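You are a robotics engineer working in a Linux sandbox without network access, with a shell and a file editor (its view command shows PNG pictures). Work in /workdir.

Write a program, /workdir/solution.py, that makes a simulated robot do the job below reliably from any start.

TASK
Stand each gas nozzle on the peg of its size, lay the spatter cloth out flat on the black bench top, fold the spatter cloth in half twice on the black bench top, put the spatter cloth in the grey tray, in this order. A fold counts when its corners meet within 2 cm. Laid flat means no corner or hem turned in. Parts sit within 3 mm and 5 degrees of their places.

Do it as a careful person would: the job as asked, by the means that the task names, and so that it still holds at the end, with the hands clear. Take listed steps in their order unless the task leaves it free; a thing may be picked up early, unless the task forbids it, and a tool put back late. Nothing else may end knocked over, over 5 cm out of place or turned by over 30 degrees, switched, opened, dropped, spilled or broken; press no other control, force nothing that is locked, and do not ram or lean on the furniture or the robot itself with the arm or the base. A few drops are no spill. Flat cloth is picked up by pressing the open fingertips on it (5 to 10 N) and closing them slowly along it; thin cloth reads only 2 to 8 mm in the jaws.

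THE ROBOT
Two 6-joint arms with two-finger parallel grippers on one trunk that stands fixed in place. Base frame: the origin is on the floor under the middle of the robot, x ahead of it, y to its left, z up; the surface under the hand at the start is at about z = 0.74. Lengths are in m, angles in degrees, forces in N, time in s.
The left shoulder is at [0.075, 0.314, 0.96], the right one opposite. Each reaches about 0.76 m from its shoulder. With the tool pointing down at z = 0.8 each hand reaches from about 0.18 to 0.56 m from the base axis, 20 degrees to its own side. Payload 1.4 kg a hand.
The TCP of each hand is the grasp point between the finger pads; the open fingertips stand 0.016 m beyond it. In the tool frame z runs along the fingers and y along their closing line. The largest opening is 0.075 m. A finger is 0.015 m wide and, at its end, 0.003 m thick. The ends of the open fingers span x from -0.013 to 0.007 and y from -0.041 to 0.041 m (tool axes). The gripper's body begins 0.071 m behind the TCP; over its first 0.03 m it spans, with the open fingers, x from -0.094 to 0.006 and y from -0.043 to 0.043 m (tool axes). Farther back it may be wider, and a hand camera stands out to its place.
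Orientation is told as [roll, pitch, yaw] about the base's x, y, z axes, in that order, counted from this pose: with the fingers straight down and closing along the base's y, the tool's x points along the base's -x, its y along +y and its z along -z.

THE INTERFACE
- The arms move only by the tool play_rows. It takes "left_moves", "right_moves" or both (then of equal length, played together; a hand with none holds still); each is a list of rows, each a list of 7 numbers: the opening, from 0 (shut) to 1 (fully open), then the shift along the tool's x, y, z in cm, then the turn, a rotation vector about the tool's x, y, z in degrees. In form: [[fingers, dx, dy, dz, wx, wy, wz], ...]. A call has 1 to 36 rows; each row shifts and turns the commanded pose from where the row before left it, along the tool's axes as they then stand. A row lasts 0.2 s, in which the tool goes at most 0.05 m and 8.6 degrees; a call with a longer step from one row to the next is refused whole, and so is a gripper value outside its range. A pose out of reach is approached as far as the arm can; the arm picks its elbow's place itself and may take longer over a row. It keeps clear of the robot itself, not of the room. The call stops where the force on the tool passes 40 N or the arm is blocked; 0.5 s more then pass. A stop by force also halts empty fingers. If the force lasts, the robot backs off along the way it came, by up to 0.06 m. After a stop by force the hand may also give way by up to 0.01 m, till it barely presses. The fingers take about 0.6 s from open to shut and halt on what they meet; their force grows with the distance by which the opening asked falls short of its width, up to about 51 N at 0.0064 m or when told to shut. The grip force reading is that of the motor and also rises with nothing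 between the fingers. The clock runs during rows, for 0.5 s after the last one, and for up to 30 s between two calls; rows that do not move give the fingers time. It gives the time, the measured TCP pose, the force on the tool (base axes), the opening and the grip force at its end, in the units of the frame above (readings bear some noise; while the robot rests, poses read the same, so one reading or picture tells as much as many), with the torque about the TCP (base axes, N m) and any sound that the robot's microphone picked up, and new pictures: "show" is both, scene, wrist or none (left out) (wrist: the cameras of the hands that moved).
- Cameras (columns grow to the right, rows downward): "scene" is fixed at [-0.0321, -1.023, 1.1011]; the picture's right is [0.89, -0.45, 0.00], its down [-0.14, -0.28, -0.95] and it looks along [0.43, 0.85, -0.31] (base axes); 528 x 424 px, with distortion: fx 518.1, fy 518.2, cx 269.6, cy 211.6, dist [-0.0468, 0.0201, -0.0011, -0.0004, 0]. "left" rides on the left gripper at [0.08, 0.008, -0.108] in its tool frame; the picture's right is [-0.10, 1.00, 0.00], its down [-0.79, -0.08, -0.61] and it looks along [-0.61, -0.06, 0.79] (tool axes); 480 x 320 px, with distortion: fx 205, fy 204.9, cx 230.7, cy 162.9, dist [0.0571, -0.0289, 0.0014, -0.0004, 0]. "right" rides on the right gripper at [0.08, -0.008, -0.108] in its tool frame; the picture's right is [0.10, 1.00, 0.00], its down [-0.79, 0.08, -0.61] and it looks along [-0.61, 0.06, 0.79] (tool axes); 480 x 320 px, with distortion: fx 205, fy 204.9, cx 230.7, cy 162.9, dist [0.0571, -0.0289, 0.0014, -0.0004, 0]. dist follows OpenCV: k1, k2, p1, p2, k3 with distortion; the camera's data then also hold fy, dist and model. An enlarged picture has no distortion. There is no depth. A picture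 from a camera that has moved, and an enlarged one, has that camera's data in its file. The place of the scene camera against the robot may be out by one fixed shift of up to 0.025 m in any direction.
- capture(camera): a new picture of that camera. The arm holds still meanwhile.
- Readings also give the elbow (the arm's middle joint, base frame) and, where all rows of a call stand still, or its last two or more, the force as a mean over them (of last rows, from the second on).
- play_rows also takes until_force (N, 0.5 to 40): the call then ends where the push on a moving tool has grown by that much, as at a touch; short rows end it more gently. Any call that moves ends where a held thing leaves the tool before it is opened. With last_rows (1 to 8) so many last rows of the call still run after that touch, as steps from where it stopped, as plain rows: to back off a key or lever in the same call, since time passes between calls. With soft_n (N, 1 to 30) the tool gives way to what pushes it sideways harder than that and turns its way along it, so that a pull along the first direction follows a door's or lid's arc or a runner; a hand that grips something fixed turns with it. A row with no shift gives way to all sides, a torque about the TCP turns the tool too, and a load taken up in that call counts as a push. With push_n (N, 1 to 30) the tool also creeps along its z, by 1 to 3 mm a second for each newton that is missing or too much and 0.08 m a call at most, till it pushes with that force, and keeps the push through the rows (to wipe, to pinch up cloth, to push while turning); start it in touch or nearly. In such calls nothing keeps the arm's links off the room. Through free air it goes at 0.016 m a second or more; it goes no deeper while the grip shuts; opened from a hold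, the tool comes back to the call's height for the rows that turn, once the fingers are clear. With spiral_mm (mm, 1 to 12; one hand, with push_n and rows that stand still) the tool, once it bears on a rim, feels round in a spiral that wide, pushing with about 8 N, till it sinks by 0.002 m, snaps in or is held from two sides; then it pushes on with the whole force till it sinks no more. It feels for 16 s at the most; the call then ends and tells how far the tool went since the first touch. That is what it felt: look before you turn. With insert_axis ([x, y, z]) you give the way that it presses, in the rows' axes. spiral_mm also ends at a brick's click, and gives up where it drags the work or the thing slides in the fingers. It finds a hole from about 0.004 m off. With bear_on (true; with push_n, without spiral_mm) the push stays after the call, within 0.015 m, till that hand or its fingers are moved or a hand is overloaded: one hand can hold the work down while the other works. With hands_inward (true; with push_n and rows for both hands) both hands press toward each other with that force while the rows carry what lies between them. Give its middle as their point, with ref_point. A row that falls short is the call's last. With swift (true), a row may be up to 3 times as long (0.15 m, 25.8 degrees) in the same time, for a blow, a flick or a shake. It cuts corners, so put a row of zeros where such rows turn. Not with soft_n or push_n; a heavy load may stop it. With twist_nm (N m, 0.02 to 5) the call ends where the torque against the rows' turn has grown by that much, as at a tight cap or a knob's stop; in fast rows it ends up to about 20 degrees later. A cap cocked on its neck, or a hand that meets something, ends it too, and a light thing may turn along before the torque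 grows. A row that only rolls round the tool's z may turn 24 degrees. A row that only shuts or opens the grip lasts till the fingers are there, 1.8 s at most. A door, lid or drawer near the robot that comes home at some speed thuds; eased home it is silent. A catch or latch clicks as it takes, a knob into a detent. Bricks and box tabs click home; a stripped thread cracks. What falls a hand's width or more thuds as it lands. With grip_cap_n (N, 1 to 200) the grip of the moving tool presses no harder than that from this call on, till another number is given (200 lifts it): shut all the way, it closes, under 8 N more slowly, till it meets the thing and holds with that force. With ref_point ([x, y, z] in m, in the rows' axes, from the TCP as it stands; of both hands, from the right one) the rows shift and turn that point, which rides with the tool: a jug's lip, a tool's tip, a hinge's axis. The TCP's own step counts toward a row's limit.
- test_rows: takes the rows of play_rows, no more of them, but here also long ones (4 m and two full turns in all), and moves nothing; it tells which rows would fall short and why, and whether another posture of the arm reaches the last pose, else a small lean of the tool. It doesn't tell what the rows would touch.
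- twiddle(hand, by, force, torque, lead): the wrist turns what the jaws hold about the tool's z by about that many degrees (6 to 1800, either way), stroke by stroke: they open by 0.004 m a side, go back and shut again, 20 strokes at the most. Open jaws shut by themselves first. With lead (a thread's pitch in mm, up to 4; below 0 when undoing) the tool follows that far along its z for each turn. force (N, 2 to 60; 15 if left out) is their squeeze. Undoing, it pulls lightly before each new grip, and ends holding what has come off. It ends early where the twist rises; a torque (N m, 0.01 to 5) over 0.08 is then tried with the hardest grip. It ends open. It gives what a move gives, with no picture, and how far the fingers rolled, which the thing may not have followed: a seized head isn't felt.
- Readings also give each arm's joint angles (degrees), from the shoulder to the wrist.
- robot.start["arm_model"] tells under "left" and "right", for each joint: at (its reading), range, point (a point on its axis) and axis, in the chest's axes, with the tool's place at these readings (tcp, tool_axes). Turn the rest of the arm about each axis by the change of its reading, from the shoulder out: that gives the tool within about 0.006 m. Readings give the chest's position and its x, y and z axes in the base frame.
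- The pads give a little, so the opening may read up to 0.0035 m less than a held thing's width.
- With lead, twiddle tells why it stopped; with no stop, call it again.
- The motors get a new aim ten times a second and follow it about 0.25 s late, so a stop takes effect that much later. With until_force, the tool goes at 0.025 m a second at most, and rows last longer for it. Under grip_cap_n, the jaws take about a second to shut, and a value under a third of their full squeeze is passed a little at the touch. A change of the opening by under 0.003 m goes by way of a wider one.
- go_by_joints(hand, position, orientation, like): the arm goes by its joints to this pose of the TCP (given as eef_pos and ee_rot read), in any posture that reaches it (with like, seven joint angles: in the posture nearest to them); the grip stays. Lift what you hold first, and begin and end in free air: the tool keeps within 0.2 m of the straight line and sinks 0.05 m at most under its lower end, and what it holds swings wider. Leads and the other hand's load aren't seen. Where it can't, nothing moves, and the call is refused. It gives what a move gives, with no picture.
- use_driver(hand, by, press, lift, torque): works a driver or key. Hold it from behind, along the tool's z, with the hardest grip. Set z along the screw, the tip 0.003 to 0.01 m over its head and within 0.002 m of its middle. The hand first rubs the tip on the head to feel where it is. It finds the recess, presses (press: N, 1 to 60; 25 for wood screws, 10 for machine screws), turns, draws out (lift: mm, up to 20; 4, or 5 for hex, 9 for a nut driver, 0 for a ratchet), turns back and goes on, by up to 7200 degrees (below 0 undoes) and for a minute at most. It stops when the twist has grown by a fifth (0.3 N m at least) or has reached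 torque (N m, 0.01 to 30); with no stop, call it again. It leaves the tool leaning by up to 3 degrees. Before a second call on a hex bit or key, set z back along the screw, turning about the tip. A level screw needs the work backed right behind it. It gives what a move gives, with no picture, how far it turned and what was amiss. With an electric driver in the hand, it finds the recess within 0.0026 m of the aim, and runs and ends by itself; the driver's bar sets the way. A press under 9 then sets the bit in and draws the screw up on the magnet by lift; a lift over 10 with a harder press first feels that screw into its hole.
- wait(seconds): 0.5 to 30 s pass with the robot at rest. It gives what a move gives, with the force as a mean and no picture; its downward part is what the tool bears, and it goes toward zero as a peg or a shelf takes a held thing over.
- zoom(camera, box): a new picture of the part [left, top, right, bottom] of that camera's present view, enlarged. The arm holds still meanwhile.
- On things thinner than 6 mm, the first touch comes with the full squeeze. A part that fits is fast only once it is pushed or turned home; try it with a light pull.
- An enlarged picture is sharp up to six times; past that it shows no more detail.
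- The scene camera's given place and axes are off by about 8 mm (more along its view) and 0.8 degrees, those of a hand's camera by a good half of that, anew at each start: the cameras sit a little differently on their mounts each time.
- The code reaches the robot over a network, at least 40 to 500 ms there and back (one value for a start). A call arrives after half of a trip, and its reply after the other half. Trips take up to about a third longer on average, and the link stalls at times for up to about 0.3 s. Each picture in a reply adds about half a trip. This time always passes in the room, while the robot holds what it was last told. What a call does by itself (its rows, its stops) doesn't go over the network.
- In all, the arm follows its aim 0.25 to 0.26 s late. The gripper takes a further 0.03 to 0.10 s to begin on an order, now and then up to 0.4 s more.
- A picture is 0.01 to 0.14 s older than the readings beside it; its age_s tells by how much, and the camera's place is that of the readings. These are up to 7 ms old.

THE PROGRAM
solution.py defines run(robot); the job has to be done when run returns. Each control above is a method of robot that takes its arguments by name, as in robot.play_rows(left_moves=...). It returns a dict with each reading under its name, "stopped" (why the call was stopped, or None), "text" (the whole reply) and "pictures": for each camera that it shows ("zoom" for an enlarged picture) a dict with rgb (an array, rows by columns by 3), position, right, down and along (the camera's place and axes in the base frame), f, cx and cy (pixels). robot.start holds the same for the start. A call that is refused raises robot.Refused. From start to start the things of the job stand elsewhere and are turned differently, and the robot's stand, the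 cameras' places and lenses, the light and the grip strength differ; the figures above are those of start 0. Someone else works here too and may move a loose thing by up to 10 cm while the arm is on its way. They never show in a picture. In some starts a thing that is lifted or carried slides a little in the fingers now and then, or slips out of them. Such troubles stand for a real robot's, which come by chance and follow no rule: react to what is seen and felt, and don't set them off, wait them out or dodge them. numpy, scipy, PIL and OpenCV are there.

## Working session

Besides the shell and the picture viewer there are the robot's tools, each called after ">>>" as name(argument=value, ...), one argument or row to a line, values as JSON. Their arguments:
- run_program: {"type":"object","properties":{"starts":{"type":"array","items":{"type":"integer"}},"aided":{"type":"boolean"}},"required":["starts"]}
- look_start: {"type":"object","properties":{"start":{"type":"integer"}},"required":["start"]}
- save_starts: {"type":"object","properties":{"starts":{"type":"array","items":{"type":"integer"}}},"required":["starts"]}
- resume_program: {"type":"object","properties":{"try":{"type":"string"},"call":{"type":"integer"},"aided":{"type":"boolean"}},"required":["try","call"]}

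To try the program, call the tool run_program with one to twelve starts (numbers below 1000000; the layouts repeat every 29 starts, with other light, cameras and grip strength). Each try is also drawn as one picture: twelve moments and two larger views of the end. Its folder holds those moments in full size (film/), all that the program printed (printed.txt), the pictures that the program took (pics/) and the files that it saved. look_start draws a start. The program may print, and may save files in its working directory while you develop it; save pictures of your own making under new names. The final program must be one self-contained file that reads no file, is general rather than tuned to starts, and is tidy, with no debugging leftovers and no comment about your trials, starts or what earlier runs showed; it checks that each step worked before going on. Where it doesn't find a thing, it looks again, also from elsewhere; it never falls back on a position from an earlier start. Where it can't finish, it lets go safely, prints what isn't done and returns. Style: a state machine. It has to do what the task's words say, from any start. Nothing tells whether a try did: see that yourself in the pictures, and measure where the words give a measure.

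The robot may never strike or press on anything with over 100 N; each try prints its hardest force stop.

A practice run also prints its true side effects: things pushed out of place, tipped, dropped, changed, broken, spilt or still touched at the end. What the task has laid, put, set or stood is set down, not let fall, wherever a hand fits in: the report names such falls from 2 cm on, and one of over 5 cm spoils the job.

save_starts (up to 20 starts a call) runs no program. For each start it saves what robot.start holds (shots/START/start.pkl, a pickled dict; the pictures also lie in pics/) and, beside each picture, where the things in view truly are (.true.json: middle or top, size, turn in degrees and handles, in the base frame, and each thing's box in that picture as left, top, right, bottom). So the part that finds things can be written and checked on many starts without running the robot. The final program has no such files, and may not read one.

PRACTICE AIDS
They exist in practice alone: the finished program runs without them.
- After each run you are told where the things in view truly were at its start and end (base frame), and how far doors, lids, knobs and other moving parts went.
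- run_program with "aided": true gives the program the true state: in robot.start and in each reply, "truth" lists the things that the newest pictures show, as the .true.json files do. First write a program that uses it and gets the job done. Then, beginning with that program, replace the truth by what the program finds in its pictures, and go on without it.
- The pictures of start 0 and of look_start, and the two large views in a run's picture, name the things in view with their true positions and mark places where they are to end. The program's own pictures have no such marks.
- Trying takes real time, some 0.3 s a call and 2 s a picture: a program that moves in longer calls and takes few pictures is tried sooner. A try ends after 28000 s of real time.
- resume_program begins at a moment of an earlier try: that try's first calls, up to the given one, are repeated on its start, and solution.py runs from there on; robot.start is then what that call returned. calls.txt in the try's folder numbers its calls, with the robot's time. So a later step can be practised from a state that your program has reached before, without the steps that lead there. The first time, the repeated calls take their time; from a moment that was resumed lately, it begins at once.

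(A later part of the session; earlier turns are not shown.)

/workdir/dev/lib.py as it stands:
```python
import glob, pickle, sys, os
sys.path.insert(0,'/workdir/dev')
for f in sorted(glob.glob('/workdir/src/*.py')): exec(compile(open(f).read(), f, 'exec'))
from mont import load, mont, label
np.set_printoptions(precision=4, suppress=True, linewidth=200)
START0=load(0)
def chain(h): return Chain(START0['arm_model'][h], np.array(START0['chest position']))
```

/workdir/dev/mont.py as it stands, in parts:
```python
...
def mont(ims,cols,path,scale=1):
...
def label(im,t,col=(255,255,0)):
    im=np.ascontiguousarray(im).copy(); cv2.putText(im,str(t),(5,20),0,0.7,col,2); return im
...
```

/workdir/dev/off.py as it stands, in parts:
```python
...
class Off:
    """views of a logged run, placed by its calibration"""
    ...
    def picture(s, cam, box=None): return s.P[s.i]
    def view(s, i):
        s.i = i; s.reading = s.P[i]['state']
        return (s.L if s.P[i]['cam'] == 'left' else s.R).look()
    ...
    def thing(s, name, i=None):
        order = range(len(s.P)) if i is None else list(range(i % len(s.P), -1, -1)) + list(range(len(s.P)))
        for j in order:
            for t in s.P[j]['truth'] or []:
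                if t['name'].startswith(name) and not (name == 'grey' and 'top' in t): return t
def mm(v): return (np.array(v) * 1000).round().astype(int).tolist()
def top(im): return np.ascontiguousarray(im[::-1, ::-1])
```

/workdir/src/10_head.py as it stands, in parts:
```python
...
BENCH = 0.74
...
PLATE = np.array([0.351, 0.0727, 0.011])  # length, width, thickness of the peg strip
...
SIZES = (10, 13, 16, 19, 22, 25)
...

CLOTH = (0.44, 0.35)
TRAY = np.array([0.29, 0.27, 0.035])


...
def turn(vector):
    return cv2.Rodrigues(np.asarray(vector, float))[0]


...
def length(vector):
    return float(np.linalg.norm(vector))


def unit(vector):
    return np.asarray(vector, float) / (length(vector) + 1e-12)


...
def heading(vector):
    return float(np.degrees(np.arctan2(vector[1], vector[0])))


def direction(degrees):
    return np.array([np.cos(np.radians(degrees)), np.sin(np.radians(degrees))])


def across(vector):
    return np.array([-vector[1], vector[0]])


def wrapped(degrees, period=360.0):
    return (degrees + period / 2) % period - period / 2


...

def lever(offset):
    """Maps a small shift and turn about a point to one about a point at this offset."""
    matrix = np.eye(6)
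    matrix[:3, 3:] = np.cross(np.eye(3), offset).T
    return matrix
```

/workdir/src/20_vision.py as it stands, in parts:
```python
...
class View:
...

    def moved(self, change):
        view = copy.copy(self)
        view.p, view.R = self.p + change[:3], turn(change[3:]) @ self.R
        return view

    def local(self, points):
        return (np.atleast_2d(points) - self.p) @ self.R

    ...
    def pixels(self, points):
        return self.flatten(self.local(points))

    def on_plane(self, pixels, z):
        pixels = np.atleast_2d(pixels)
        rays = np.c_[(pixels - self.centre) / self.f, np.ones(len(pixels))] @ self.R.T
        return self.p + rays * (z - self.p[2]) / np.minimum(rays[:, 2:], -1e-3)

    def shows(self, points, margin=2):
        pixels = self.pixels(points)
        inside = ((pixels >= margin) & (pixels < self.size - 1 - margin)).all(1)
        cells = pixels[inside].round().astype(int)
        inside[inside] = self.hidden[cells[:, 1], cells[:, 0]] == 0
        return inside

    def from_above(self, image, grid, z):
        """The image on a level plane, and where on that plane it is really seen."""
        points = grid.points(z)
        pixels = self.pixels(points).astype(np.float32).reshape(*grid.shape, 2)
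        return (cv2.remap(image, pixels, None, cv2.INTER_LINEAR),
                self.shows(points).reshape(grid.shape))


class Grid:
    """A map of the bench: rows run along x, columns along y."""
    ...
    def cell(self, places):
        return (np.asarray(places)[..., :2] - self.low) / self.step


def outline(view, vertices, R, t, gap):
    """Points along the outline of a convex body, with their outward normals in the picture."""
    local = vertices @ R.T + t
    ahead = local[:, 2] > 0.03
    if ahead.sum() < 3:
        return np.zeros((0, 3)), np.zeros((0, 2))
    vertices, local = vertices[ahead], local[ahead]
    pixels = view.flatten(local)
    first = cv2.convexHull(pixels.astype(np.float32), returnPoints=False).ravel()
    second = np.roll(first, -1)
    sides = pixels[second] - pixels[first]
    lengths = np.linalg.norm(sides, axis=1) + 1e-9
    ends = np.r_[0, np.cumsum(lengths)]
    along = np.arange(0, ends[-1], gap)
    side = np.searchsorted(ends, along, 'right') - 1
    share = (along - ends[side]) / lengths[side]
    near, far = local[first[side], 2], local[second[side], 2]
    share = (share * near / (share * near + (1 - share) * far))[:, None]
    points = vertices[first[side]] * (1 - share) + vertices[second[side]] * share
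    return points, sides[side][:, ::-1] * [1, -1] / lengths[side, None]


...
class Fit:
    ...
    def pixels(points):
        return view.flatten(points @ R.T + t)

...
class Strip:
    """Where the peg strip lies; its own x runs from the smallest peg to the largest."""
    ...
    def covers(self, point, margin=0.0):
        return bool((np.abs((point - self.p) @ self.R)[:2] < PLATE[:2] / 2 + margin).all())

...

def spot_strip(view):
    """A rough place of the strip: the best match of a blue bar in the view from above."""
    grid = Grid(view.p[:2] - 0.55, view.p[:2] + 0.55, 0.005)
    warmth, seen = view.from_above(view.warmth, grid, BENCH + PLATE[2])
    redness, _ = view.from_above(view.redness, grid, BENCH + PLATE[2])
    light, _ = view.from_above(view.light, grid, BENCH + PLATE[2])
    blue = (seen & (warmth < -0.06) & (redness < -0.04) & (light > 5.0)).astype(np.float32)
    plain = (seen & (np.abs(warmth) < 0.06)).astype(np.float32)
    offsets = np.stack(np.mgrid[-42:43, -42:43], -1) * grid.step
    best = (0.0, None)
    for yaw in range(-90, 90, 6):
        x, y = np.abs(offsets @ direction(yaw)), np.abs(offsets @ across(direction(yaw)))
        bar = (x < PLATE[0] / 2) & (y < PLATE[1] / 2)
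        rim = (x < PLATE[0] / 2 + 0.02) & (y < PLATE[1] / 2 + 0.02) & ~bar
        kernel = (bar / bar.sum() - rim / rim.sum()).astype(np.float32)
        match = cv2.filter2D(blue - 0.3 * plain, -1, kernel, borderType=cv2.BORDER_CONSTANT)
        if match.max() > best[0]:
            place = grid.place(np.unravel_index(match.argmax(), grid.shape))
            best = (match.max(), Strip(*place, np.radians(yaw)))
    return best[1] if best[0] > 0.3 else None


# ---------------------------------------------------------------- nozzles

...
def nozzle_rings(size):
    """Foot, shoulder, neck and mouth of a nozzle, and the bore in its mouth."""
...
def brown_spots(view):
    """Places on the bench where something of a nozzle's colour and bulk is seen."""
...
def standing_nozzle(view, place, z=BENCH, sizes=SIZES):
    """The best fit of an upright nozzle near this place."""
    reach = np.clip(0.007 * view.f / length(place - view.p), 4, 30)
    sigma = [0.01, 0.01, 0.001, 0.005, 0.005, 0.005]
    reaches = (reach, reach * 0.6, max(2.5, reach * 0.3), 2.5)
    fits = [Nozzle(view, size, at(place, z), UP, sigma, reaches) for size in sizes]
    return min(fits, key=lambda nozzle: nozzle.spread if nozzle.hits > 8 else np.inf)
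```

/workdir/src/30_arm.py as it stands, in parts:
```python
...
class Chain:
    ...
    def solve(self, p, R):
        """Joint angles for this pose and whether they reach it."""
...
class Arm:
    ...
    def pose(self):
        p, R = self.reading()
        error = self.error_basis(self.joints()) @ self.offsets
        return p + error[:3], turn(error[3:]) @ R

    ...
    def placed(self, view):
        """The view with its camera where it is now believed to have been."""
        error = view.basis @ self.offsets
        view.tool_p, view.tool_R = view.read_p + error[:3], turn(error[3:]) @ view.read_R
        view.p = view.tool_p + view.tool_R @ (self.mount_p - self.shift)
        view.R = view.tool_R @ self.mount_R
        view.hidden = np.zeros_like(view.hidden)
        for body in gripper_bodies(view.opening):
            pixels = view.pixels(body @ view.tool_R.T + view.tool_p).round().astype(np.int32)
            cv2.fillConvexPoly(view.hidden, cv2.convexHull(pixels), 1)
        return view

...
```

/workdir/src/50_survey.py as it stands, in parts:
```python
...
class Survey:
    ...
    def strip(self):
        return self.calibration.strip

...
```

View /workdir/view/a.png

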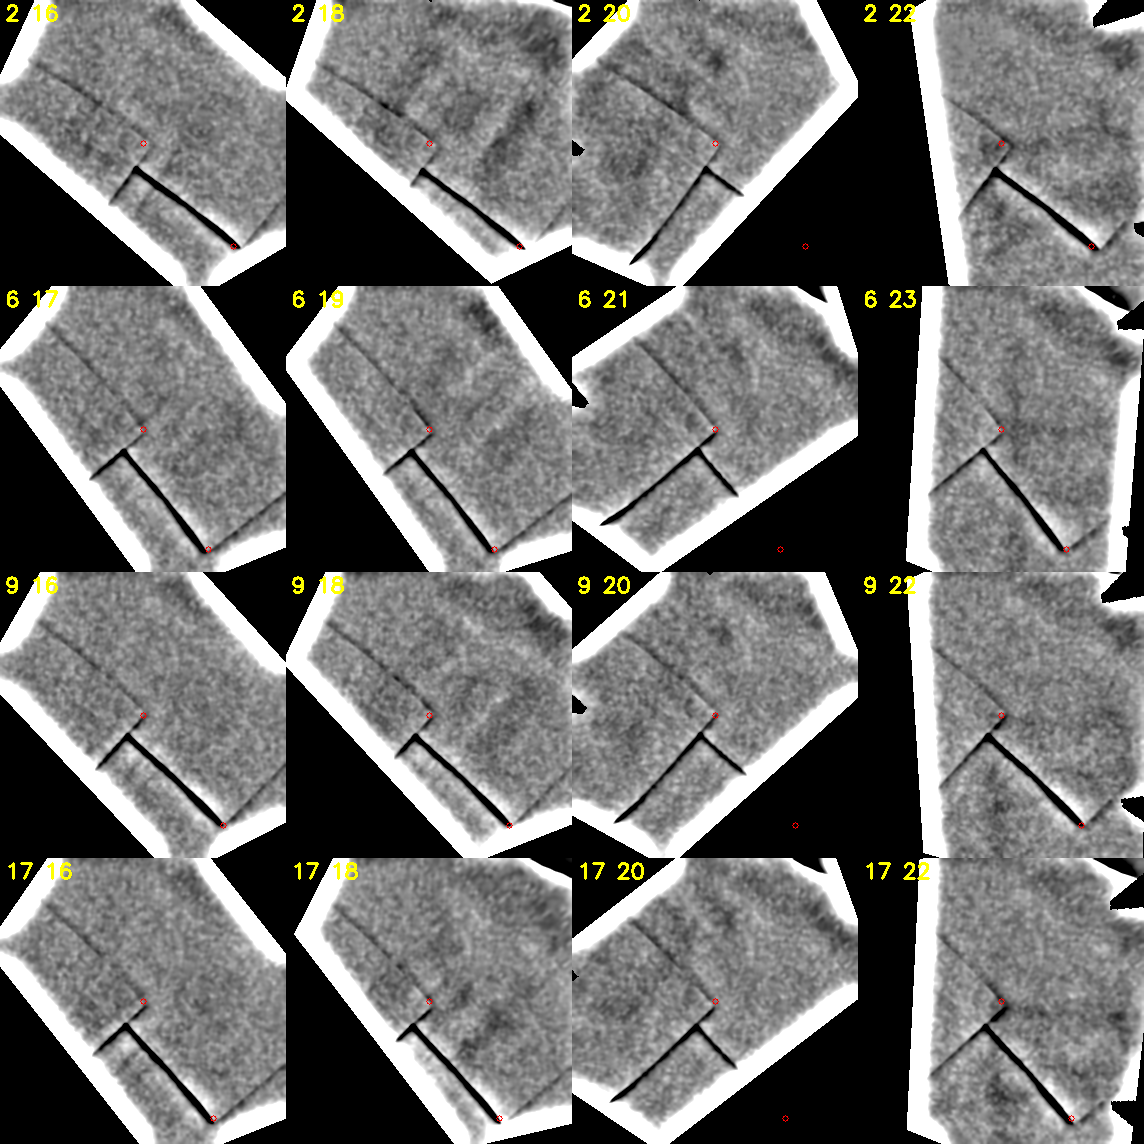

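```bash
cd /workdir && cat > /tmp/a.py <<'E'
exec(open('/workdir/dev/off.py').read())
import time
NAMES=dict(zip(SIZES,['ten','thirteen','sixteen','nineteen','twenty-two','twenty-five']))
ims=[]
for k in (2,6,9,17,20,26):
    o=Off(f'035_start{k}'); T={s:np.array(o.thing(n+' millimetre gas')['centre']) for s,n in NAMES.items()}
    n=len(o.P)
    for i in (n-8,n-7):
        v=o.view(i); sp=brown_spots(v); out=[]
        for p in sp:
            z=standing_nozzle(v,p); s=min(T,key=lambda s:length((T[s]-z.p)[:2]))
            out.append((s,z.size,mm((z.p-T[s])[:2]),round(z.share,2)))
        print(k,i,out)
        if k in(2,9,20): ims.append(v.rgb)
    out=[]
    for i,s in zip(range(n-6,n),SIZES):
        v=o.view(i); t=time.time(); z=standing_nozzle(v,T[s]+[.003,.003,0]); out.append((s,z.size,mm((z.p-T[s])[:2]),round(z.share,2),round(z.spread,2)))
        if k==9:
            im=v.rgb.copy(); b,bo=nozzle_rings(z.size)
            pts,_=outline(v,b,v.R.T,v.R.T@(z.p-v.p),5)
            for u in v.pixels(np.vstack([pts,bo])+z.p): cv2.circle(im,tuple(int(a) for a in u.round()),1,(0,255,0),-1)
            ims.append(im)
    print('   zoom',out,round(time.time()-t,2))
mont(ims,3,'/workdir/view/a.png',.9)
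E
python /tmp/a.py
```

```text
2 25 [(25, 22, [-3, -1], 0.65), (22, 22, [-2, -3], 0.97), (16, 13, [-3, -2], 0.86), (13, 10, [-3, -2], 0.9), (10, 10, [-2, -2], 0.9), (19, 16, [-4, -3], 0.91)]
2 26 [(19, 19, [0, -6], 0.69), (19, 10, [168, -49], 0.18), (19, 10, [225, -196], 0.5)]
   zoom [(10, 10, [3, 3], 0.0, inf), (13, 10, [3, 3], 0.0, inf), (16, 10, [3, 3], 0.0, inf), (19, 16, [0, -3], 0.22, 2.0), (22, 10, [3, 3], 0.0, inf), (25, 10, [3, 3], 0.0, inf)] 0.0
6 26 [(19, 19, [1, -4], 0.69), (25, 22, [3, -5], 0.64), (25, 25, [3, -4], 0.75), (22, 19, [0, -5], 0.82), (16, 13, [0, -5], 0.86), (10, 10, [-2, -7], 0.67), (13, 10, [-2, -8], 0.87)]
6 27 [(10, 10, [2, -4], 0.68), (13, 10, [1, -7], 1.0), (13, 10, [88, 9], 0.25), (13, 10, [100, -22], 0.31), (13, 10, [116, -49], 0.71)]
   zoom [(10, 16, [5, -2], 0.22, 2.07), (13, 19, [5, -3], 0.3, 1.97), (16, 10, [3, 3], 0.0, inf), (19, 10, [3, 3], 0.0, inf), (22, 10, [3, 3], 0.0, inf), (25, 10, [3, 3], 0.0, inf)] 0.0
9 25 [(16, 13, [1, -3], 0.78), (19, 16, [0, -4], 0.88), (13, 10, [1, -4], 1.0), (25, 22, [0, -5], 0.92), (22, 19, [1, -5], 1.0)]
9 26 [(13, 10, [2, -3], 0.83), (25, 22, [0, -4], 0.84), (22, 19, [3, -5], 1.0), (25, 10, [132, 44], 0.31), (25, 10, [143, 18], 0.31), (25, 10, [150, -7], 0.47), (25, 10, [162, -35], 0.6)]
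   zoom [(10, 10, [3, 3], 0.0, inf), (13, 13, [2, -3], 0.9, 0.69), (16, 10, [3, 3], 0.0, inf), (19, 10, [3, 3], 0.0, inf), (22, 22, [4, -5], 0.79, 0.75), (25, 25, [2, -4], 0.78, 0.9)] 0.03
17 25 [(25, 25, [-7, 1], 0.51), (16, 13, [-7, 2], 0.86), (10, 16, [-128, 273], 0.44), (13, 10, [-7, 0], 1.0), (10, 16, [-78, 273], 0.34), (19, 16, [-8, 0], 1.0), (10, 10, [-13, -1], 0.67), (22, 19, [-8, 1], 1.0)]
17 26 [(13, 13, [-3, 0], 0.79), (19, 16, [-5, 0], 0.85), (10, 10, [-5, -2], 0.68), (22, 19, [-6, 0], 0.89), (22, 10, [124, -104], 0.57)]
   zoom [(10, 10, [-4, -1], 0.93, 0.59), (13, 13, [-4, 0], 0.73, 1.04), (16, 10, [0, 1], 1.0, 0.46), (19, 19, [-5, 0], 0.96, 0.45), (22, 22, [-5, 1], 0.85, 0.63), (25, 10, [3, 3], 0.0, inf)] 0.0
20 25 [(19, 16, [-3, -1], 0.68), (10, 10, [-1, -2], 0.7), (16, 13, [-2, -1], 0.8), (22, 16, [-69, 290], 0.41), (13, 10, [-3, -2], 1.0), (25, 22, [-4, -2], 0.71), (22, 10, [-25, 284], 0.22), (22, 19, [-4, -3], 0.93), (22, 10, [142, -35], 0.2), (22, 10, [152, -63], 0.33), (22, 10, [163, -87], 0.67)]
20 26 [(13, 10, [-1, -2], 0.6), (25, 22, [-1, -3], 0.69), (22, 19, [-1, -6], 0.77), (22, 10, [123, -10], 0.24), (22, 10, [131, -35], 0.29), (22, 10, [137, -61], 0.41), (22, 10, [149, -87], 0.61), (22, 10, [162, -114], 0.67), (22, 10, [177, -142], 0.69)]
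   zoom [(10, 10, [3, 3], 0.0, inf), (13, 13, [3, 2], 0.21, 2.09), (16, 10, [3, 3], 0.0, inf), (19, 10, [3, 3], 0.0, inf), (22, 22, [0, -5], 0.87, 0.59), (25, 16, [2, 1], 0.41, 1.75)] 0.04
26 25 [(22, 19, [-4, 1], 0.57), (19, 16, [-3, 0], 0.79), (25, 22, [-4, 1], 0.66), (13, 10, [-3, 0], 0.79), (16, 13, [-3, -2], 1.0), (16, 16, [32, 284], 0.43), (10, 10, [-5, -3], 0.39), (16, 13, [81, 281], 0.35)]
26 26 [(10, 10, [0, -2], 0.5), (10, 10, [247, -23], 0.28), (10, 10, [256, -44], 0.24), (10, 10, [265, -73], 0.56), (10, 10, [279, -101], 0.62), (10, 10, [293, -131], 0.69)]
   zoom [(10, 10, [0, -1], 0.78, 0.84), (13, 10, [3, 3], 0.0, inf), (16, 10, [3, 3], 0.0, inf), (19, 10, [3, 3], 0.0, inf), (22, 10, [3, 3], 0.0, inf), (25, 10, [3, 3], 0.0, inf)] 0.0
```

View /workdir/view/a.png

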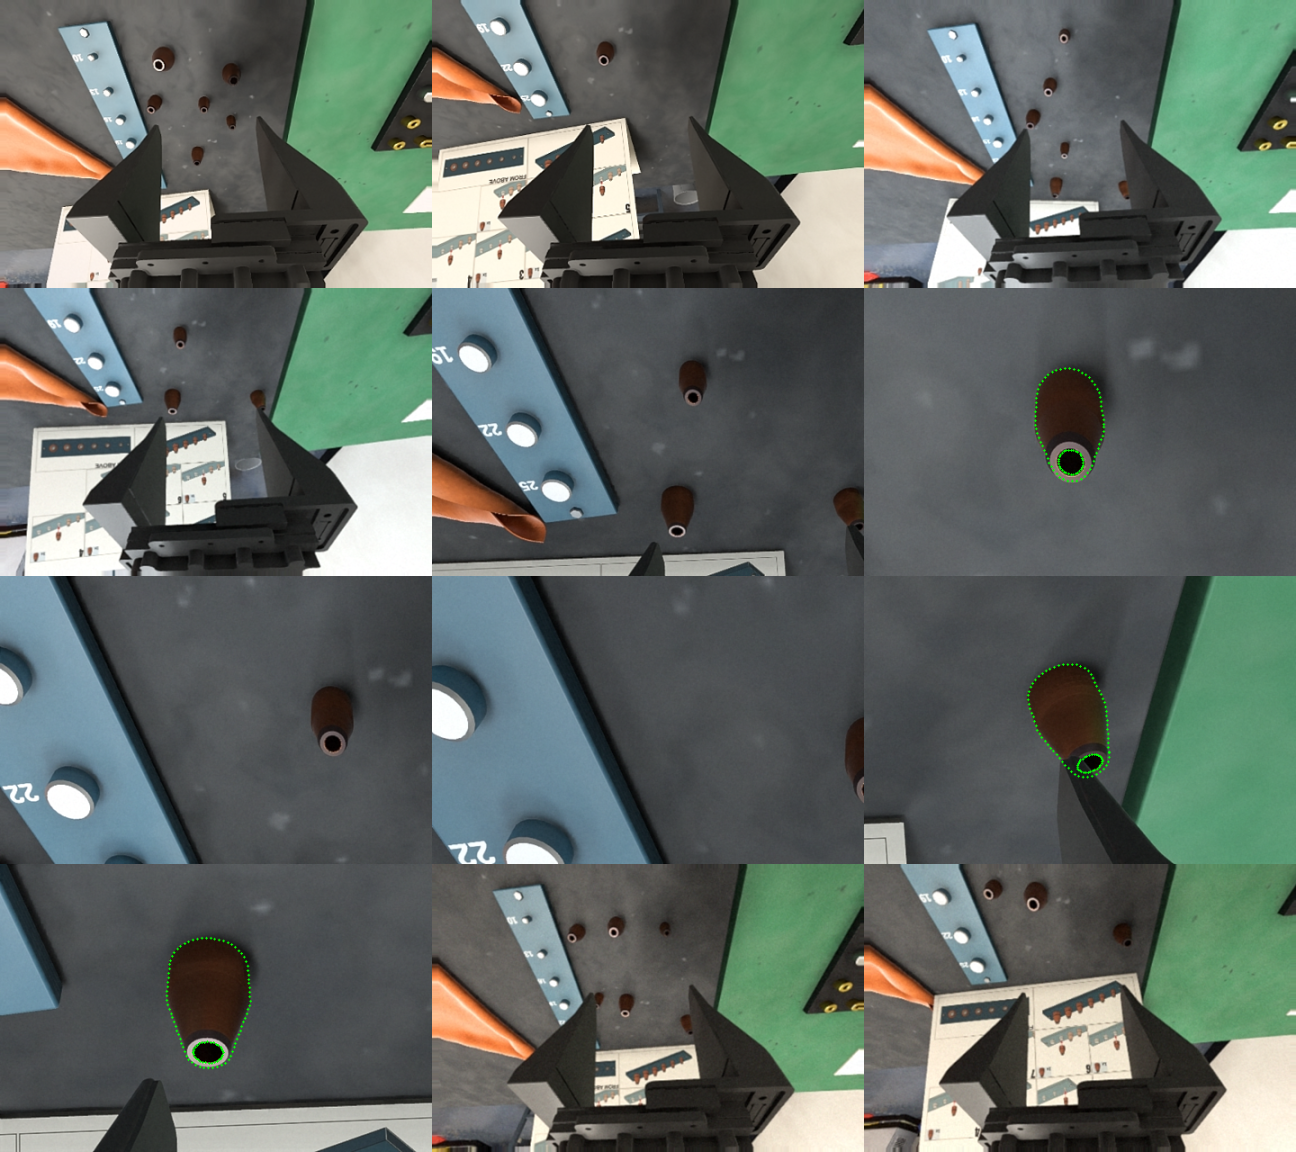

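```bash
cd /workdir && cat > /tmp/a.py <<'E'
exec(open('/workdir/dev/off.py').read())
ims=[]
for k in (2,6,9,17,20,26):
    o=Off(f'035_start{k}'); n=len(o.P); b=np.array(o.thing('black')['top']); T=o.thing('grey'); c=np.array(o.thing('spatter')['own_corners'])
    g=Grid(b[:2]+[-.42,-.65],b[:2]+[.3,.62],.004)
    for i in (n-22,n-9,n-8):
        v=o.view(i); im,seen=v.from_above(v.rgb,g,.742); im=im*seen[...,None]
        for q in list(c)+[T['centre']]: cv2.circle(im,tuple(int(a) for a in g.cell(q)[::-1]),2,(0,0,255),-1)
        ims.append(label(top(im),f'{k} {i}'))
        def col(p):
            if not v.shows([p])[0]: return None
            u=v.pixels([p])[0].round().astype(int); return [round(float(np.median(a[max(0,u[1]-3):u[1]+4,max(0,u[0]-3):u[0]+4])),2) for a in (v.light,v.warmth,v.redness)]
        print(k,i,'cloth',col(c[[0,1,3]].mean(0)),'tray',col(T['centre']),'bench',col(b+[-.28,.15,0]),'leaf',col(b+[.15,.3,0]),'floor',col(b+[-.37,.1,0]))
mont(ims,3,'/workdir/view/a.png',1.2)
E
python /tmp/a.py
```

```text
2 11 cloth [6.42, 0.27, 0.13] tray None bench [5.99, 0.0, 0.01] leaf None floor [5.67, -0.03, -0.01]
2 24 cloth None tray [6.6, 0.01, -0.01] bench None leaf None floor None
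2 25 cloth None tray None bench [5.91, -0.0, 0.01] leaf [5.68, -0.13, -0.09] floor None
6 12 cloth [6.39, 0.3, 0.16] tray None bench [5.93, 0.01, 0.01] leaf None floor [5.61, -0.03, -0.01]
6 25 cloth None tray [6.68, 0.02, 0.0] bench None leaf None floor None
6 26 cloth None tray None bench [5.83, 0.0, 0.01] leaf None floor None
9 11 cloth [6.4, 0.33, 0.16] tray None bench [5.92, 0.01, -0.02] leaf None floor [5.91, -0.01, -0.02]
9 24 cloth None tray [6.66, 0.01, -0.0] bench None leaf None floor None
9 25 cloth [6.49, 0.22, 0.1] tray None bench [5.92, -0.0, -0.02] leaf [6.64, 0.04, -0.0] floor None
17 11 cloth [6.36, 0.3, 0.17] tray None bench [5.91, 0.01, 0.02] leaf None floor [5.42, -0.03, 0.01]
17 24 cloth None tray [6.53, 0.0, -0.01] bench None leaf None floor None
17 25 cloth None tray None bench [5.84, 0.0, 0.02] leaf None floor None
20 11 cloth [6.35, 0.32, 0.18] tray None bench [5.8, 0.0, 0.02] leaf None floor [5.33, -0.02, 0.01]
20 24 cloth None tray [6.68, -0.02, 0.0] bench None leaf None floor None
20 25 cloth None tray None bench [5.77, 0.0, 0.02] leaf [5.43, -0.14, -0.09] floor None
26 11 cloth [6.28, 0.38, 0.23] tray None bench [5.74, 0.0, 0.01] leaf None floor None
26 24 cloth None tray [6.51, -0.0, 0.02] bench None leaf None floor None
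26 25 cloth None tray None bench [5.62, 0.0, 0.01] leaf [6.0, 0.02, 0.01] floor None
```

View /workdir/view/a.png

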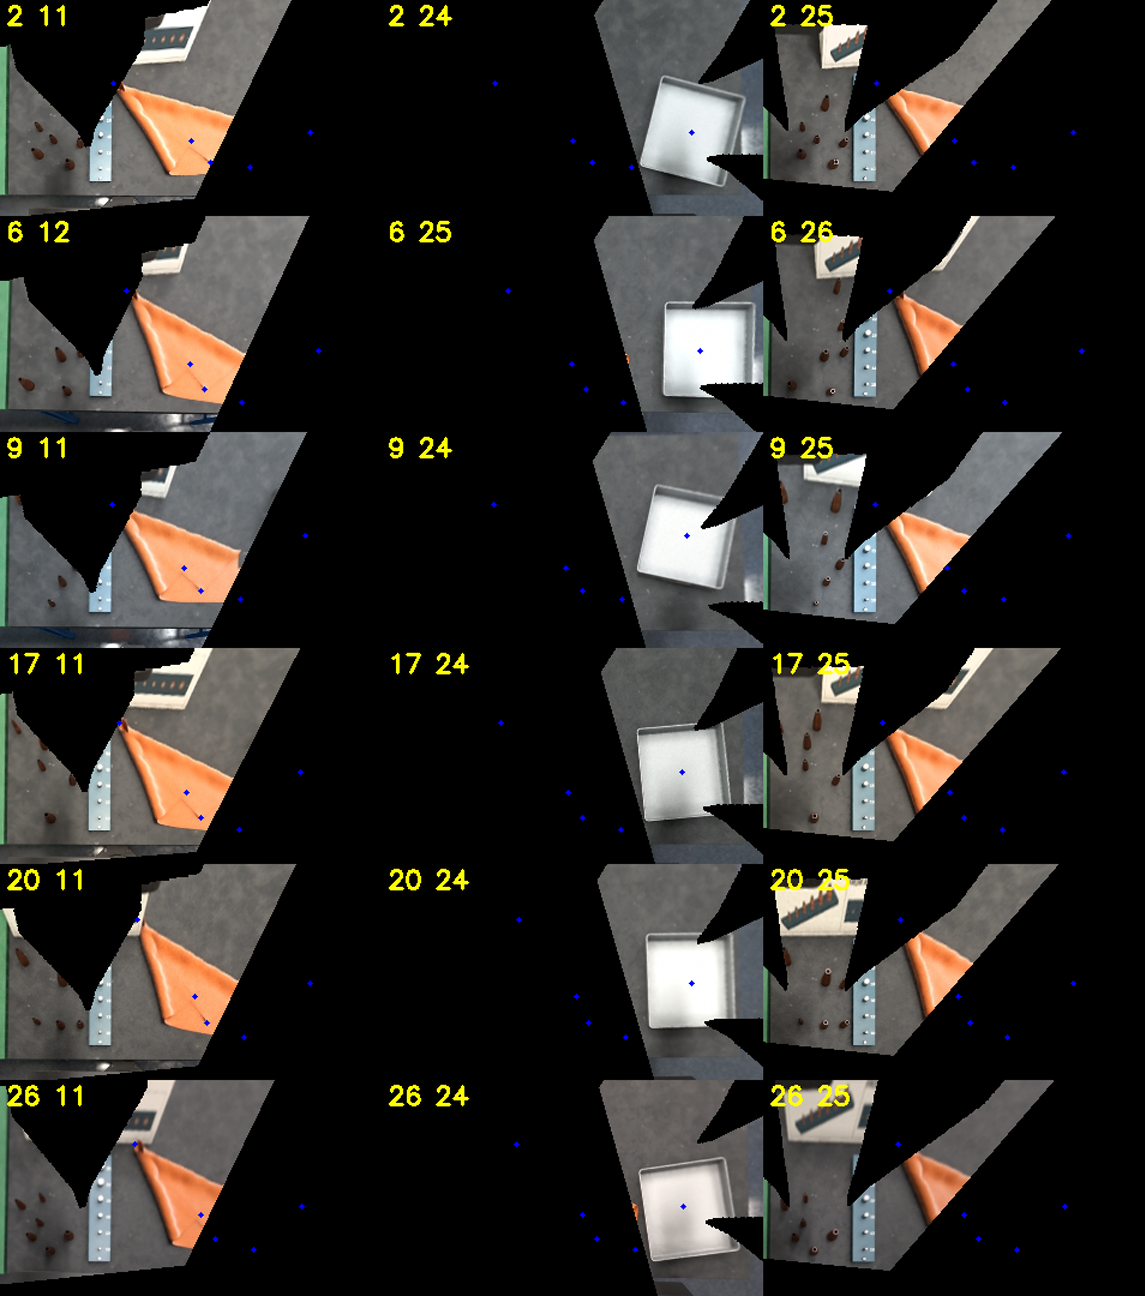

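```bash
cd /workdir && cp -r src /tmp/src_ctx4 && python - <<'E'
import re
s=open('src/10_head.py').read()
s=s.replace("""CLOTH = (0.44, 0.35)
TRAY = np.array([0.29, 0.27, 0.035])
""","""LONG, SHORT = 0.44, 0.35  # the sides of the cloth
TRAY_SIDE, TRAY_HEIGHT = 0.28, 0.035
""")
s=s.replace("""def lever(offset):""","""def rectangle(middle, yaw, along, wide):
    \"\"\"Its corners, anticlockwise from the left one at the back end.\"\"\"
    ahead, left = direction(yaw) * along / 2, across(direction(yaw)) * wide / 2
    return np.asarray(middle[:2]) + np.array([left - ahead, -left - ahead, ahead - left, ahead + left])


def round_trip(corners, count=30):
    \"\"\"Points all along the sides of a polygon.\"\"\"
    return np.linspace(corners, np.roll(corners, -1, axis=0), count, endpoint=False).reshape(-1, 2)


def mirrored(point, origin, way):
    offset = point - origin
    return origin + 2 * (offset @ way) * way - offset


def lever(offset):""")
open('src/10_head.py','w').write(s)
s=open('src/20_vision.py').read()
old=s[s.index("def spot_strip(view):"):s.index("# ---------------------------------------------------------------- nozzles")]
new='''def spot_strip(view):
    """A rough place of the strip: the best match of a blue bar in the view from above."""
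    grid = Grid(view.p[:2] - 0.55, view.p[:2] + 0.55, 0.005)
    blue = (view.warmth < -0.06) & (view.redness < -0.04) & (view.light > 5.0)
    votes = blue - 0.3 * (np.abs(view.warmth) < 0.06)
    match, place, yaw = best_box(view, votes, grid, BENCH + PLATE[2], PLATE, range(-90, 90, 6))
    return Strip(*place, np.radians(yaw)) if match > 0.3 else None


'''
s=s.replace(old,new)
s=s.replace('''def outline(view, vertices''','''def best_box(view, votes, grid, z, size, yaws):
    """Match, place and yaw of the level rectangle with the most votes inside and least around."""
    votes, seen = view.from_above(votes.astype(np.float32), grid, z)
    reach = int((length(size[:2]) / 2 + 0.03) / grid.step)
    offsets = np.stack(np.mgrid[-reach:reach + 1, -reach:reach + 1], -1) * grid.step
    matches = []
    for yaw in yaws:
        beyond = np.maximum(np.abs(offsets @ direction(yaw)) - size[0] / 2,
                            np.abs(offsets @ across(direction(yaw))) - size[1] / 2)
        inside, rim = beyond < 0, (beyond >= 0) & (beyond < 0.02)
        kernel = (inside / inside.sum() - rim / rim.sum()).astype(np.float32)
        match = cv2.filter2D(votes * seen, -1, kernel, borderType=cv2.BORDER_CONSTANT)
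        matches.append((match.max(), grid.place(np.unravel_index(match.argmax(), grid.shape)), yaw))
    return max(matches, key=lambda found: found[0])


def outline(view, vertices''')
s=s.replace('''    def from_above(self''','''    def hide(self, body):
        """Marks what a convex body covers."""
        ahead = body[self.local(body)[:, 2] > 0.005]
        if len(ahead) > 2:
            pixels = np.clip(self.pixels(ahead), -20000, 20000).round().astype(np.int32)
            cv2.fillConvexPoly(self.hidden, cv2.convexHull(pixels), 1)

    def pale(self):
        """What is clearly lighter than the bench top and has no colour."""
        plain = (np.abs(self.warmth) < 0.07) & (self.hidden == 0)
        bench = np.percentile(self.light[plain], 35) if plain.any() else np.inf
        return self.light - bench, plain

    def from_above(self''')
s=s.replace('''    def moved(self, change):
        view = copy.copy(self)
        view.p, view.R = self.p + change[:3], turn(change[3:]) @ self.R
        return view

''','')
s=s.replace('"""What is clearly lighter than the bench top and has no colour."""','"""How much lighter than the bench top each pixel is, and which ones have no colour."""')
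open('src/20_vision.py','w').write(s)
s=open('src/30_arm.py').read()
s=s.replace('''            pixels = view.pixels(body @ view.tool_R.T + view.tool_p).round().astype(np.int32)
            cv2.fillConvexPoly(view.hidden, cv2.convexHull(pixels), 1)
''','''            view.hide(body @ view.tool_R.T + view.tool_p)
''')
open('src/30_arm.py','w').write(s)
E
cat > src/25_cloth.py <<'E'


# ---------------------------------------------------------------- the bench and the tray

class Room:
    """A map of what stands in the way on the bench: pale things, the tray and the strip."""

    GRID = Grid((0.05, -0.85), (1.0, 0.95), 0.005)

    def __init__(self, strip):
        self.strip, self.tray = strip, None
        self.pale, self.bare = np.zeros((2, *self.GRID.shape), bool)

    def add(self, view):
        lightness, plain = view.pale()
        lightness, seen = view.from_above(lightness, self.GRID, BENCH)
        plain = seen & (view.from_above(plain.astype(np.uint8), self.GRID, BENCH)[0] > 0)
        pale = (plain & (lightness > 0.5)).astype(np.uint8)
        things = np.zeros_like(pale)
        for contour in cv2.findContours(pale, cv2.RETR_EXTERNAL, cv2.CHAIN_APPROX_SIMPLE)[0]:
            if cv2.contourArea(contour) * self.GRID.step ** 2 > 0.003:
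                cv2.fillConvexPoly(things, cv2.convexHull(contour), 1)
        self.pale |= things > 0
        self.bare |= plain & (things == 0) & (np.abs(lightness) < 0.3)

    def clearances(self, low_things=True):
        """A function that gives the distance of points from the things; negative inside."""
        taken = (self.pale & ~self.bare).astype(np.uint8)
        taken = cv2.morphologyEx(taken, cv2.MORPH_OPEN, np.ones((3, 3)))
        taken = cv2.morphologyEx(taken, cv2.MORPH_CLOSE, np.ones((15, 15)))
        boxes = [rectangle(self.strip.p, np.degrees(self.strip.pose[2]), *PLATE[:2])]
        boxes += [self.tray.corners] if self.tray else []
        for box in boxes if low_things else []:
            cv2.fillConvexPoly(taken, self.GRID.cell(box)[:, ::-1].round().astype(np.int32), 1)
        distances = np.minimum(cv2.distanceTransform(1 - taken, cv2.DIST_L2, 5), 100)
        distances -= cv2.distanceTransform(taken, cv2.DIST_L2, 5)
        return lambda points: self.GRID.step * map_coordinates(
            distances, self.GRID.cell(points).T, order=1, mode='nearest')


class Tray:
    """The tray as a pale square; its way is the axis that points most to the right."""

    def __init__(self, view):
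        lightness, plain = view.pale()
        votes = np.where(plain, np.clip(lightness * 4 - 0.8, -0.4, 1), 0)
        size, z = (TRAY_SIDE, TRAY_SIDE), BENCH + TRAY_HEIGHT
        grid = Grid(view.p[:2] - 0.6, view.p[:2] + 0.6, 0.008)
        _, place, yaw = best_box(view, votes, grid, z, size, range(-45, 45, 6))
        grid = Grid(place - 0.24, place + 0.24, 0.003)
        match, self.p, yaw = best_box(view, votes, grid, z, size, np.arange(-6, 7, 1.5) + yaw)
        self.yaw = wrapped(yaw, 90)
        self.way = -across(direction(self.yaw))
        self.corners = rectangle(self.p, self.yaw, *size)
        self.match, self.found = match, match > 0.6


# ---------------------------------------------------------------- the cloth in the picture

def cloth_mask(view):
    orange = ((view.warmth > 0.14) & (view.redness > 0.28 * view.warmth)
              & (view.redness < 0.85 * view.warmth) & (view.hidden == 0))
    return cv2.morphologyEx(orange.astype(np.uint8), cv2.MORPH_OPEN, np.ones((3, 3)))


def cloth_patches(view, z):
    """The contours of all large pieces of cloth in the picture."""
    contours, _ = cv2.findContours(cloth_mask(view), cv2.RETR_EXTERNAL, cv2.CHAIN_APPROX_NONE)
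    least = min(0.01 * view.hidden.size, (0.04 * view.f / (view.p[2] - z)) ** 2)
    return [contour[:, 0] for contour in contours if cv2.contourArea(contour) > least]


def cloth_edges(view, z=BENCH + 0.002):
    """Points of the cloth's outline that are really seen, on a level plane."""
    pixels = np.vstack(cloth_patches(view, z) + [np.zeros((0, 2), int)])
    margin = 2 * int(2 + view.f / 80) + 1
    blind = cv2.dilate(view.hidden, np.ones((margin, margin)))
    blind[:3] = blind[-3:] = blind[:, :3] = blind[:, -3:] = 1
    return view.on_plane(pixels[blind[pixels[:, 1], pixels[:, 0]] == 0], z)[:, :2]


def fitted_line(points, way):
    """A point on the line through the points, and its direction as near as may be to the way."""
    line = cv2.fitLine(points.astype(np.float32), cv2.DIST_L1, 0, 1e-4, 1e-3).ravel().astype(float)
    return line[2:], line[:2] * np.sign(line[:2] @ way)


class Corner:
    """A corner of the cloth and the ways in which its two hems leave it."""

    def __init__(self, p, ways, blunt=0.0):
        self.p, self.ways, self.blunt = p, ways, blunt

    @property
    def angle(self):
        return float(np.degrees(np.arccos(np.clip(self.ways[0] @ self.ways[1], -1, 1))))

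    def inside(self, first, second):
        """The place so far along the first hem and so far along the second."""
        return self.p + self.ways[0] * first + self.ways[1] * second

    def on_outline(self, edges, within=0.04, span=(0.006, 0.05)):
        """This corner as these outline points show it, or None."""
        near = edges[np.linalg.norm(edges - self.p, axis=1) < within + span[1]]
        if len(near) < 10:
            return None
        tip = near[np.argmin(near @ (self.ways[0] + self.ways[1]))]
        offsets = edges - tip
        distances = np.linalg.norm(offsets, axis=1)
        lines = []
        for way, other in (self.ways, self.ways[::-1]):
            hem = edges[(distances > span[0]) & (distances < span[1])
                        & (offsets @ way > offsets @ other)]
            if len(hem) < 5 or np.ptp(hem @ way) < 0.012:
                return None
            lines.append(fitted_line(hem, way))
        corner = Corner(tip, [way for _, way in lines])
        if length(tip - self.p) > within or not 50 < corner.angle < 130:
            return None
        normals = np.array([across(way) for _, way in lines])
        crossing = np.linalg.solve(normals, [across(way) @ point for point, way in lines])
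        corner.blunt = float(np.linalg.norm(near - crossing, axis=1).min())
        corner.p = crossing if corner.blunt < 0.006 else tip
        return corner

    def on_cloth(self, view, within=0.03):
        """This corner where it lies on top of other cloth, found by its hems' shadows, or None."""
        grid = Grid(self.p - 0.11, self.p + 0.11, 0.001)
        inner = cv2.erode(cloth_mask(view), np.ones((9, 9))).astype(np.float32)
        light, seen = view.from_above(view.light, grid, BENCH + 0.004)
        inner = view.from_above(inner, grid, BENCH + 0.004)[0] * seen
        around = (cv2.GaussianBlur(light * inner, (0, 0), 4)
                  / (cv2.GaussianBlur(inner, (0, 0), 4) + 1e-3))
        dark = (around - cv2.GaussianBlur(light, (0, 0), 0.8)) * (inner > 0.99)
        dark = np.clip(dark / (dark[inner > 0.99].std() + 1e-6), -1.0, 1.0)
        steps = np.arange(-within, within, grid.step)
        places = self.p + np.stack(np.meshgrid(steps, steps), -1).reshape(-1, 2)
        scores, ways = [], []
        for way in self.ways:
            trials = [direction(heading(way) + off) for off in range(-16, 17, 2)]
            lines = np.array([map_coordinates(
                dark, grid.cell(places[:, None] + np.linspace(0.002, 0.06, 30)[:, None] * trial).T,
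                order=1).mean(0) for trial in trials])
            scores.append(lines.max(0))
            ways.append(np.array(trials)[lines.argmax(0)])
        best = np.argmax(np.sqrt(np.maximum(scores, 0)).sum(0))
        corner = Corner(places[best], [way[best] for way in ways])
        corner.score = [score[best] for score in scores]
        return corner if min(corner.score) > 0.2 else None


class Outline:
    """The cloth's outline on the bench, from views of one camera."""

    GRID = Grid((0.05, -0.85), (0.95, 0.6), 0.002)

    def __init__(self, views, z=BENCH + 0.002):
        cloth, seen = np.zeros((2, *self.GRID.shape), bool)
        for view in views:
            mask = np.zeros_like(view.hidden)
            cv2.drawContours(mask, [patch[:, None] for patch in cloth_patches(view, z)], -1, 1, -1)
            mask, shown = view.from_above(mask, self.GRID, z)
            cloth |= shown & (mask > 0)
            seen |= shown
        _, labels, boxes, _ = cv2.connectedComponentsWithStats(
            cv2.dilate(cloth.astype(np.uint8), np.ones((25, 25))))
        self.found = len(boxes) > 1
        if not self.found:
            return
        cloth &= labels == 1 + boxes[1:, 4].argmax()
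        points = self.GRID.place(np.argwhere(cloth)).astype(np.float32)
        self.hull = cv2.convexHull(points)[:, 0].astype(float)
        self.area = cv2.contourArea(self.hull.astype(np.float32))
        edges = np.vstack([cloth_edges(view, z) for view in views])
        low, high = self.hull.min(0) - 0.01, self.hull.max(0) + 0.01
        self.edges = edges[((edges > low) & (edges < high)).all(1)]
        blind = cv2.dilate((~seen).astype(np.uint8), np.ones((7, 7)))
        self.whole = not blind[tuple(self.GRID.cell(self.polygon()).round().astype(int).T)].any()

    def polygon(self):
        return cv2.approxPolyDP(self.hull.astype(np.float32), 0.012, True)[:, 0].astype(float)

    def corners(self, yaw=0.0):
        """Near left, near right, far right and far left corner as seen along about this yaw."""
        middle, size, angle = cv2.minAreaRect(self.hull.astype(np.float32))
        quarters = round((yaw - angle) / 90)
        box = rectangle(middle, angle + 90 * quarters, *(size[::-1] if quarters % 2 else size))
        corners = []
        for k, (sideways, lengthways) in enumerate([(1, 3), (0, 2), (3, 1), (2, 0)]):
            guess = Corner(box[k], [unit(box[sideways] - box[k]), unit(box[lengthways] - box[k])])
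            corner = guess.on_outline(self.edges, 0.07, (0.025, 0.09))
            if corner is None:
                guess.blunt = float(np.linalg.norm(self.hull - guess.p, axis=1).min())
            corners.append(corner or guess)
        return corners

    def long_hem(self):
        """The best square corner and the other end of its long hem, which may be turned in."""
        polygon, options = self.polygon(), []
        for k, vertex in enumerate(polygon):
            for step in (1, -1):
                end, beyond, back = (polygon[(k + n * step) % len(polygon)] for n in (1, 2, -1))
                guess = Corner(vertex, [unit(end - vertex), unit(back - vertex)])
                corner = guess.on_outline(self.edges, 0.03, (0.01, 0.12))
                if corner is not None:
                    opposite = np.linalg.norm(self.hull - corner.inside(LONG, SHORT), axis=1).min()
                    cost = abs(corner.angle - 90) / 200 + opposite - length(end - vertex) / 4
                    options.append((cost, corner, end, beyond))
        if not options:
            return None
        _, free, end, beyond = min(options, key=lambda option: option[0])
        along = (self.edges - end) @ unit(beyond - end)
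        off = np.abs((self.edges - end) @ across(unit(beyond - end)))
        crease = self.edges[(off < 0.02) & (along > 0.01) & (along < 0.2)]
        if len(crease) < 5:
            return None
        origin, way = fitted_line(crease, beyond - end)
        p = mirrored(free.inside(LONG, 0), origin, way)
        ways = [mirrored(hem, np.zeros(2), way) for hem in (-free.ways[0], free.ways[1])]
        return free, Corner(p, ways)
E
cat > /tmp/a.py <<'E'
exec(open('/workdir/dev/off.py').read())
import time
ims=[]
for k in (2,6,9,17,20,26):
    o=Off(f'035_start{k}'); n=len(o.P); b=np.array(o.thing('black')['top']); T=o.thing('grey'); c=np.array(o.thing('spatter')['own_corners'])[:,:2]
    t0=time.time(); t=Tray(o.view(n-9)); t1=Tray(o.view(n-10)); print(k,'tray',mm(t.p-T['centre'][:2]),t.yaw,wrapped(T['yaw'],90),round(t.match,2),mm(t1.p-T['centre'][:2]),t1.yaw,round(t1.match,2),round(time.time()-t0,1))
    room=Room(o.strip); room.tray=t
    for i in list(range(2,8))+[n-22,n-21,n-8,n-7]: room.add(o.view(i))
    f=room.clearances(); g=Room.GRID; d=f(g.points(0)).reshape(g.shape)
    im=np.dstack([room.pale*255,room.bare*120,(d<0)*255]).astype(np.uint8); ims.append(label(top(im),k))
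    O=Outline([o.view(n-22),o.view(n-21)]); h=O.long_hem(); print('  ',O.whole,len(O.polygon()),round(O.area,3),mm(h[0].p-c[1]),mm(h[1].p-c[0]),round(h[0].angle),[round(heading(w)) for w in h[1].ways],round(heading(c[3]-c[0])))
    for i in [i for i,p in enumerate(o.P) if p['box'] and i<25][:4]:
        t0=time.time(); q=h[1].on_cloth(o.view(i)); print('     ',i,q and (mm(q.p-c[0]),np.round(q.score,2),[round(heading(w)) for w in q.ways]),round(time.time()-t0,2))
mont(ims,3,'/workdir/view/a.png',1.1)
E
python /tmp/a.py
```

```text
2 tray [-5, 16] -13.5 -14.0 0.97 [1, 11] -12.0 1.03 0.1
   True 6 0.09 [-10, 1] [-21, 220] 88 [-117, 152] 54
      16 None 0.21
      18 None 0.22
      20 None 0.34
      22 None 0.25
6 tray [-29, -11] -1.5 0.0 0.93 [-34, -12] -1.5 0.94 0.1
   True 5 0.086 [-13, -12] [-19, -44] 90 [126, 36] 41
      17 None 0.19
      19 None 0.19
      21 None 0.19
      23 None 0.19
9 tray [-21, 5] -12.0 -13.0 1.11 [-14, 5] -12.0 1.08 0.1
   True 6 0.092 [-17, -3] [36, 173] 88 [-140, 127] 48
      16 None 0.19
      18 None 0.21
      20 None 0.2
      22 None 0.18
17 tray [-10, 3] 4.5 5.0 1.06 [-9, 0] 6.0 1.09 0.2
   True 5 0.092 [-15, 0] [-23, -21] 88 [127, 35] 43
      16 ([-1, -4], array([0.87, 0.3 ], dtype=float32), [133, 45]) 0.19
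      18 ([-3, -5], array([0.71, 0.36], dtype=float32), [131, 43]) 0.22
      20 ([-3, -1], array([0.94, 0.39], dtype=float32), [135, 43]) 0.24
      22 ([-3, -6], array([0.81, 0.31], dtype=float32), [131, 45]) 0.24
20 tray [-20, 22] 3.0 2.0 1.04 [-22, 19] 1.5 1.12 0.2
   True 7 0.098 [-7, 12] [11, 251] 89 [-120, 148] 37
      16 None 0.2
      18 None 0.2
      20 None 0.19
      22 None 0.19
26 tray [-19, -8] 7.5 8.0 1.06 [-15, -15] 9.0 0.87 0.1
   False 6 0.09 [-17, -8] [-17, -36] 89 [130, 39] 43
      16 None 0.19
      18 ([0, -7], array([0.54, 0.27], dtype=float32), [128, 45]) 0.22
      20 None 0.22
      22 None 0.23
numpy/_core/_methods.py:222: RuntimeWarning: Degrees of freedom <= 0 for slice
  ret = _var(a, axis=axis, dtype=dtype, out=out, ddof=ddof,
numpy/_core/_methods.py:180: RuntimeWarning: invalid value encountered in divide
  arrmean = um.true_divide(arrmean, div, out=arrmean,
numpy/_core/_methods.py:214: RuntimeWarning: invalid value encountered in divide
  ret = ret.dtype.type(ret / rcount)
```

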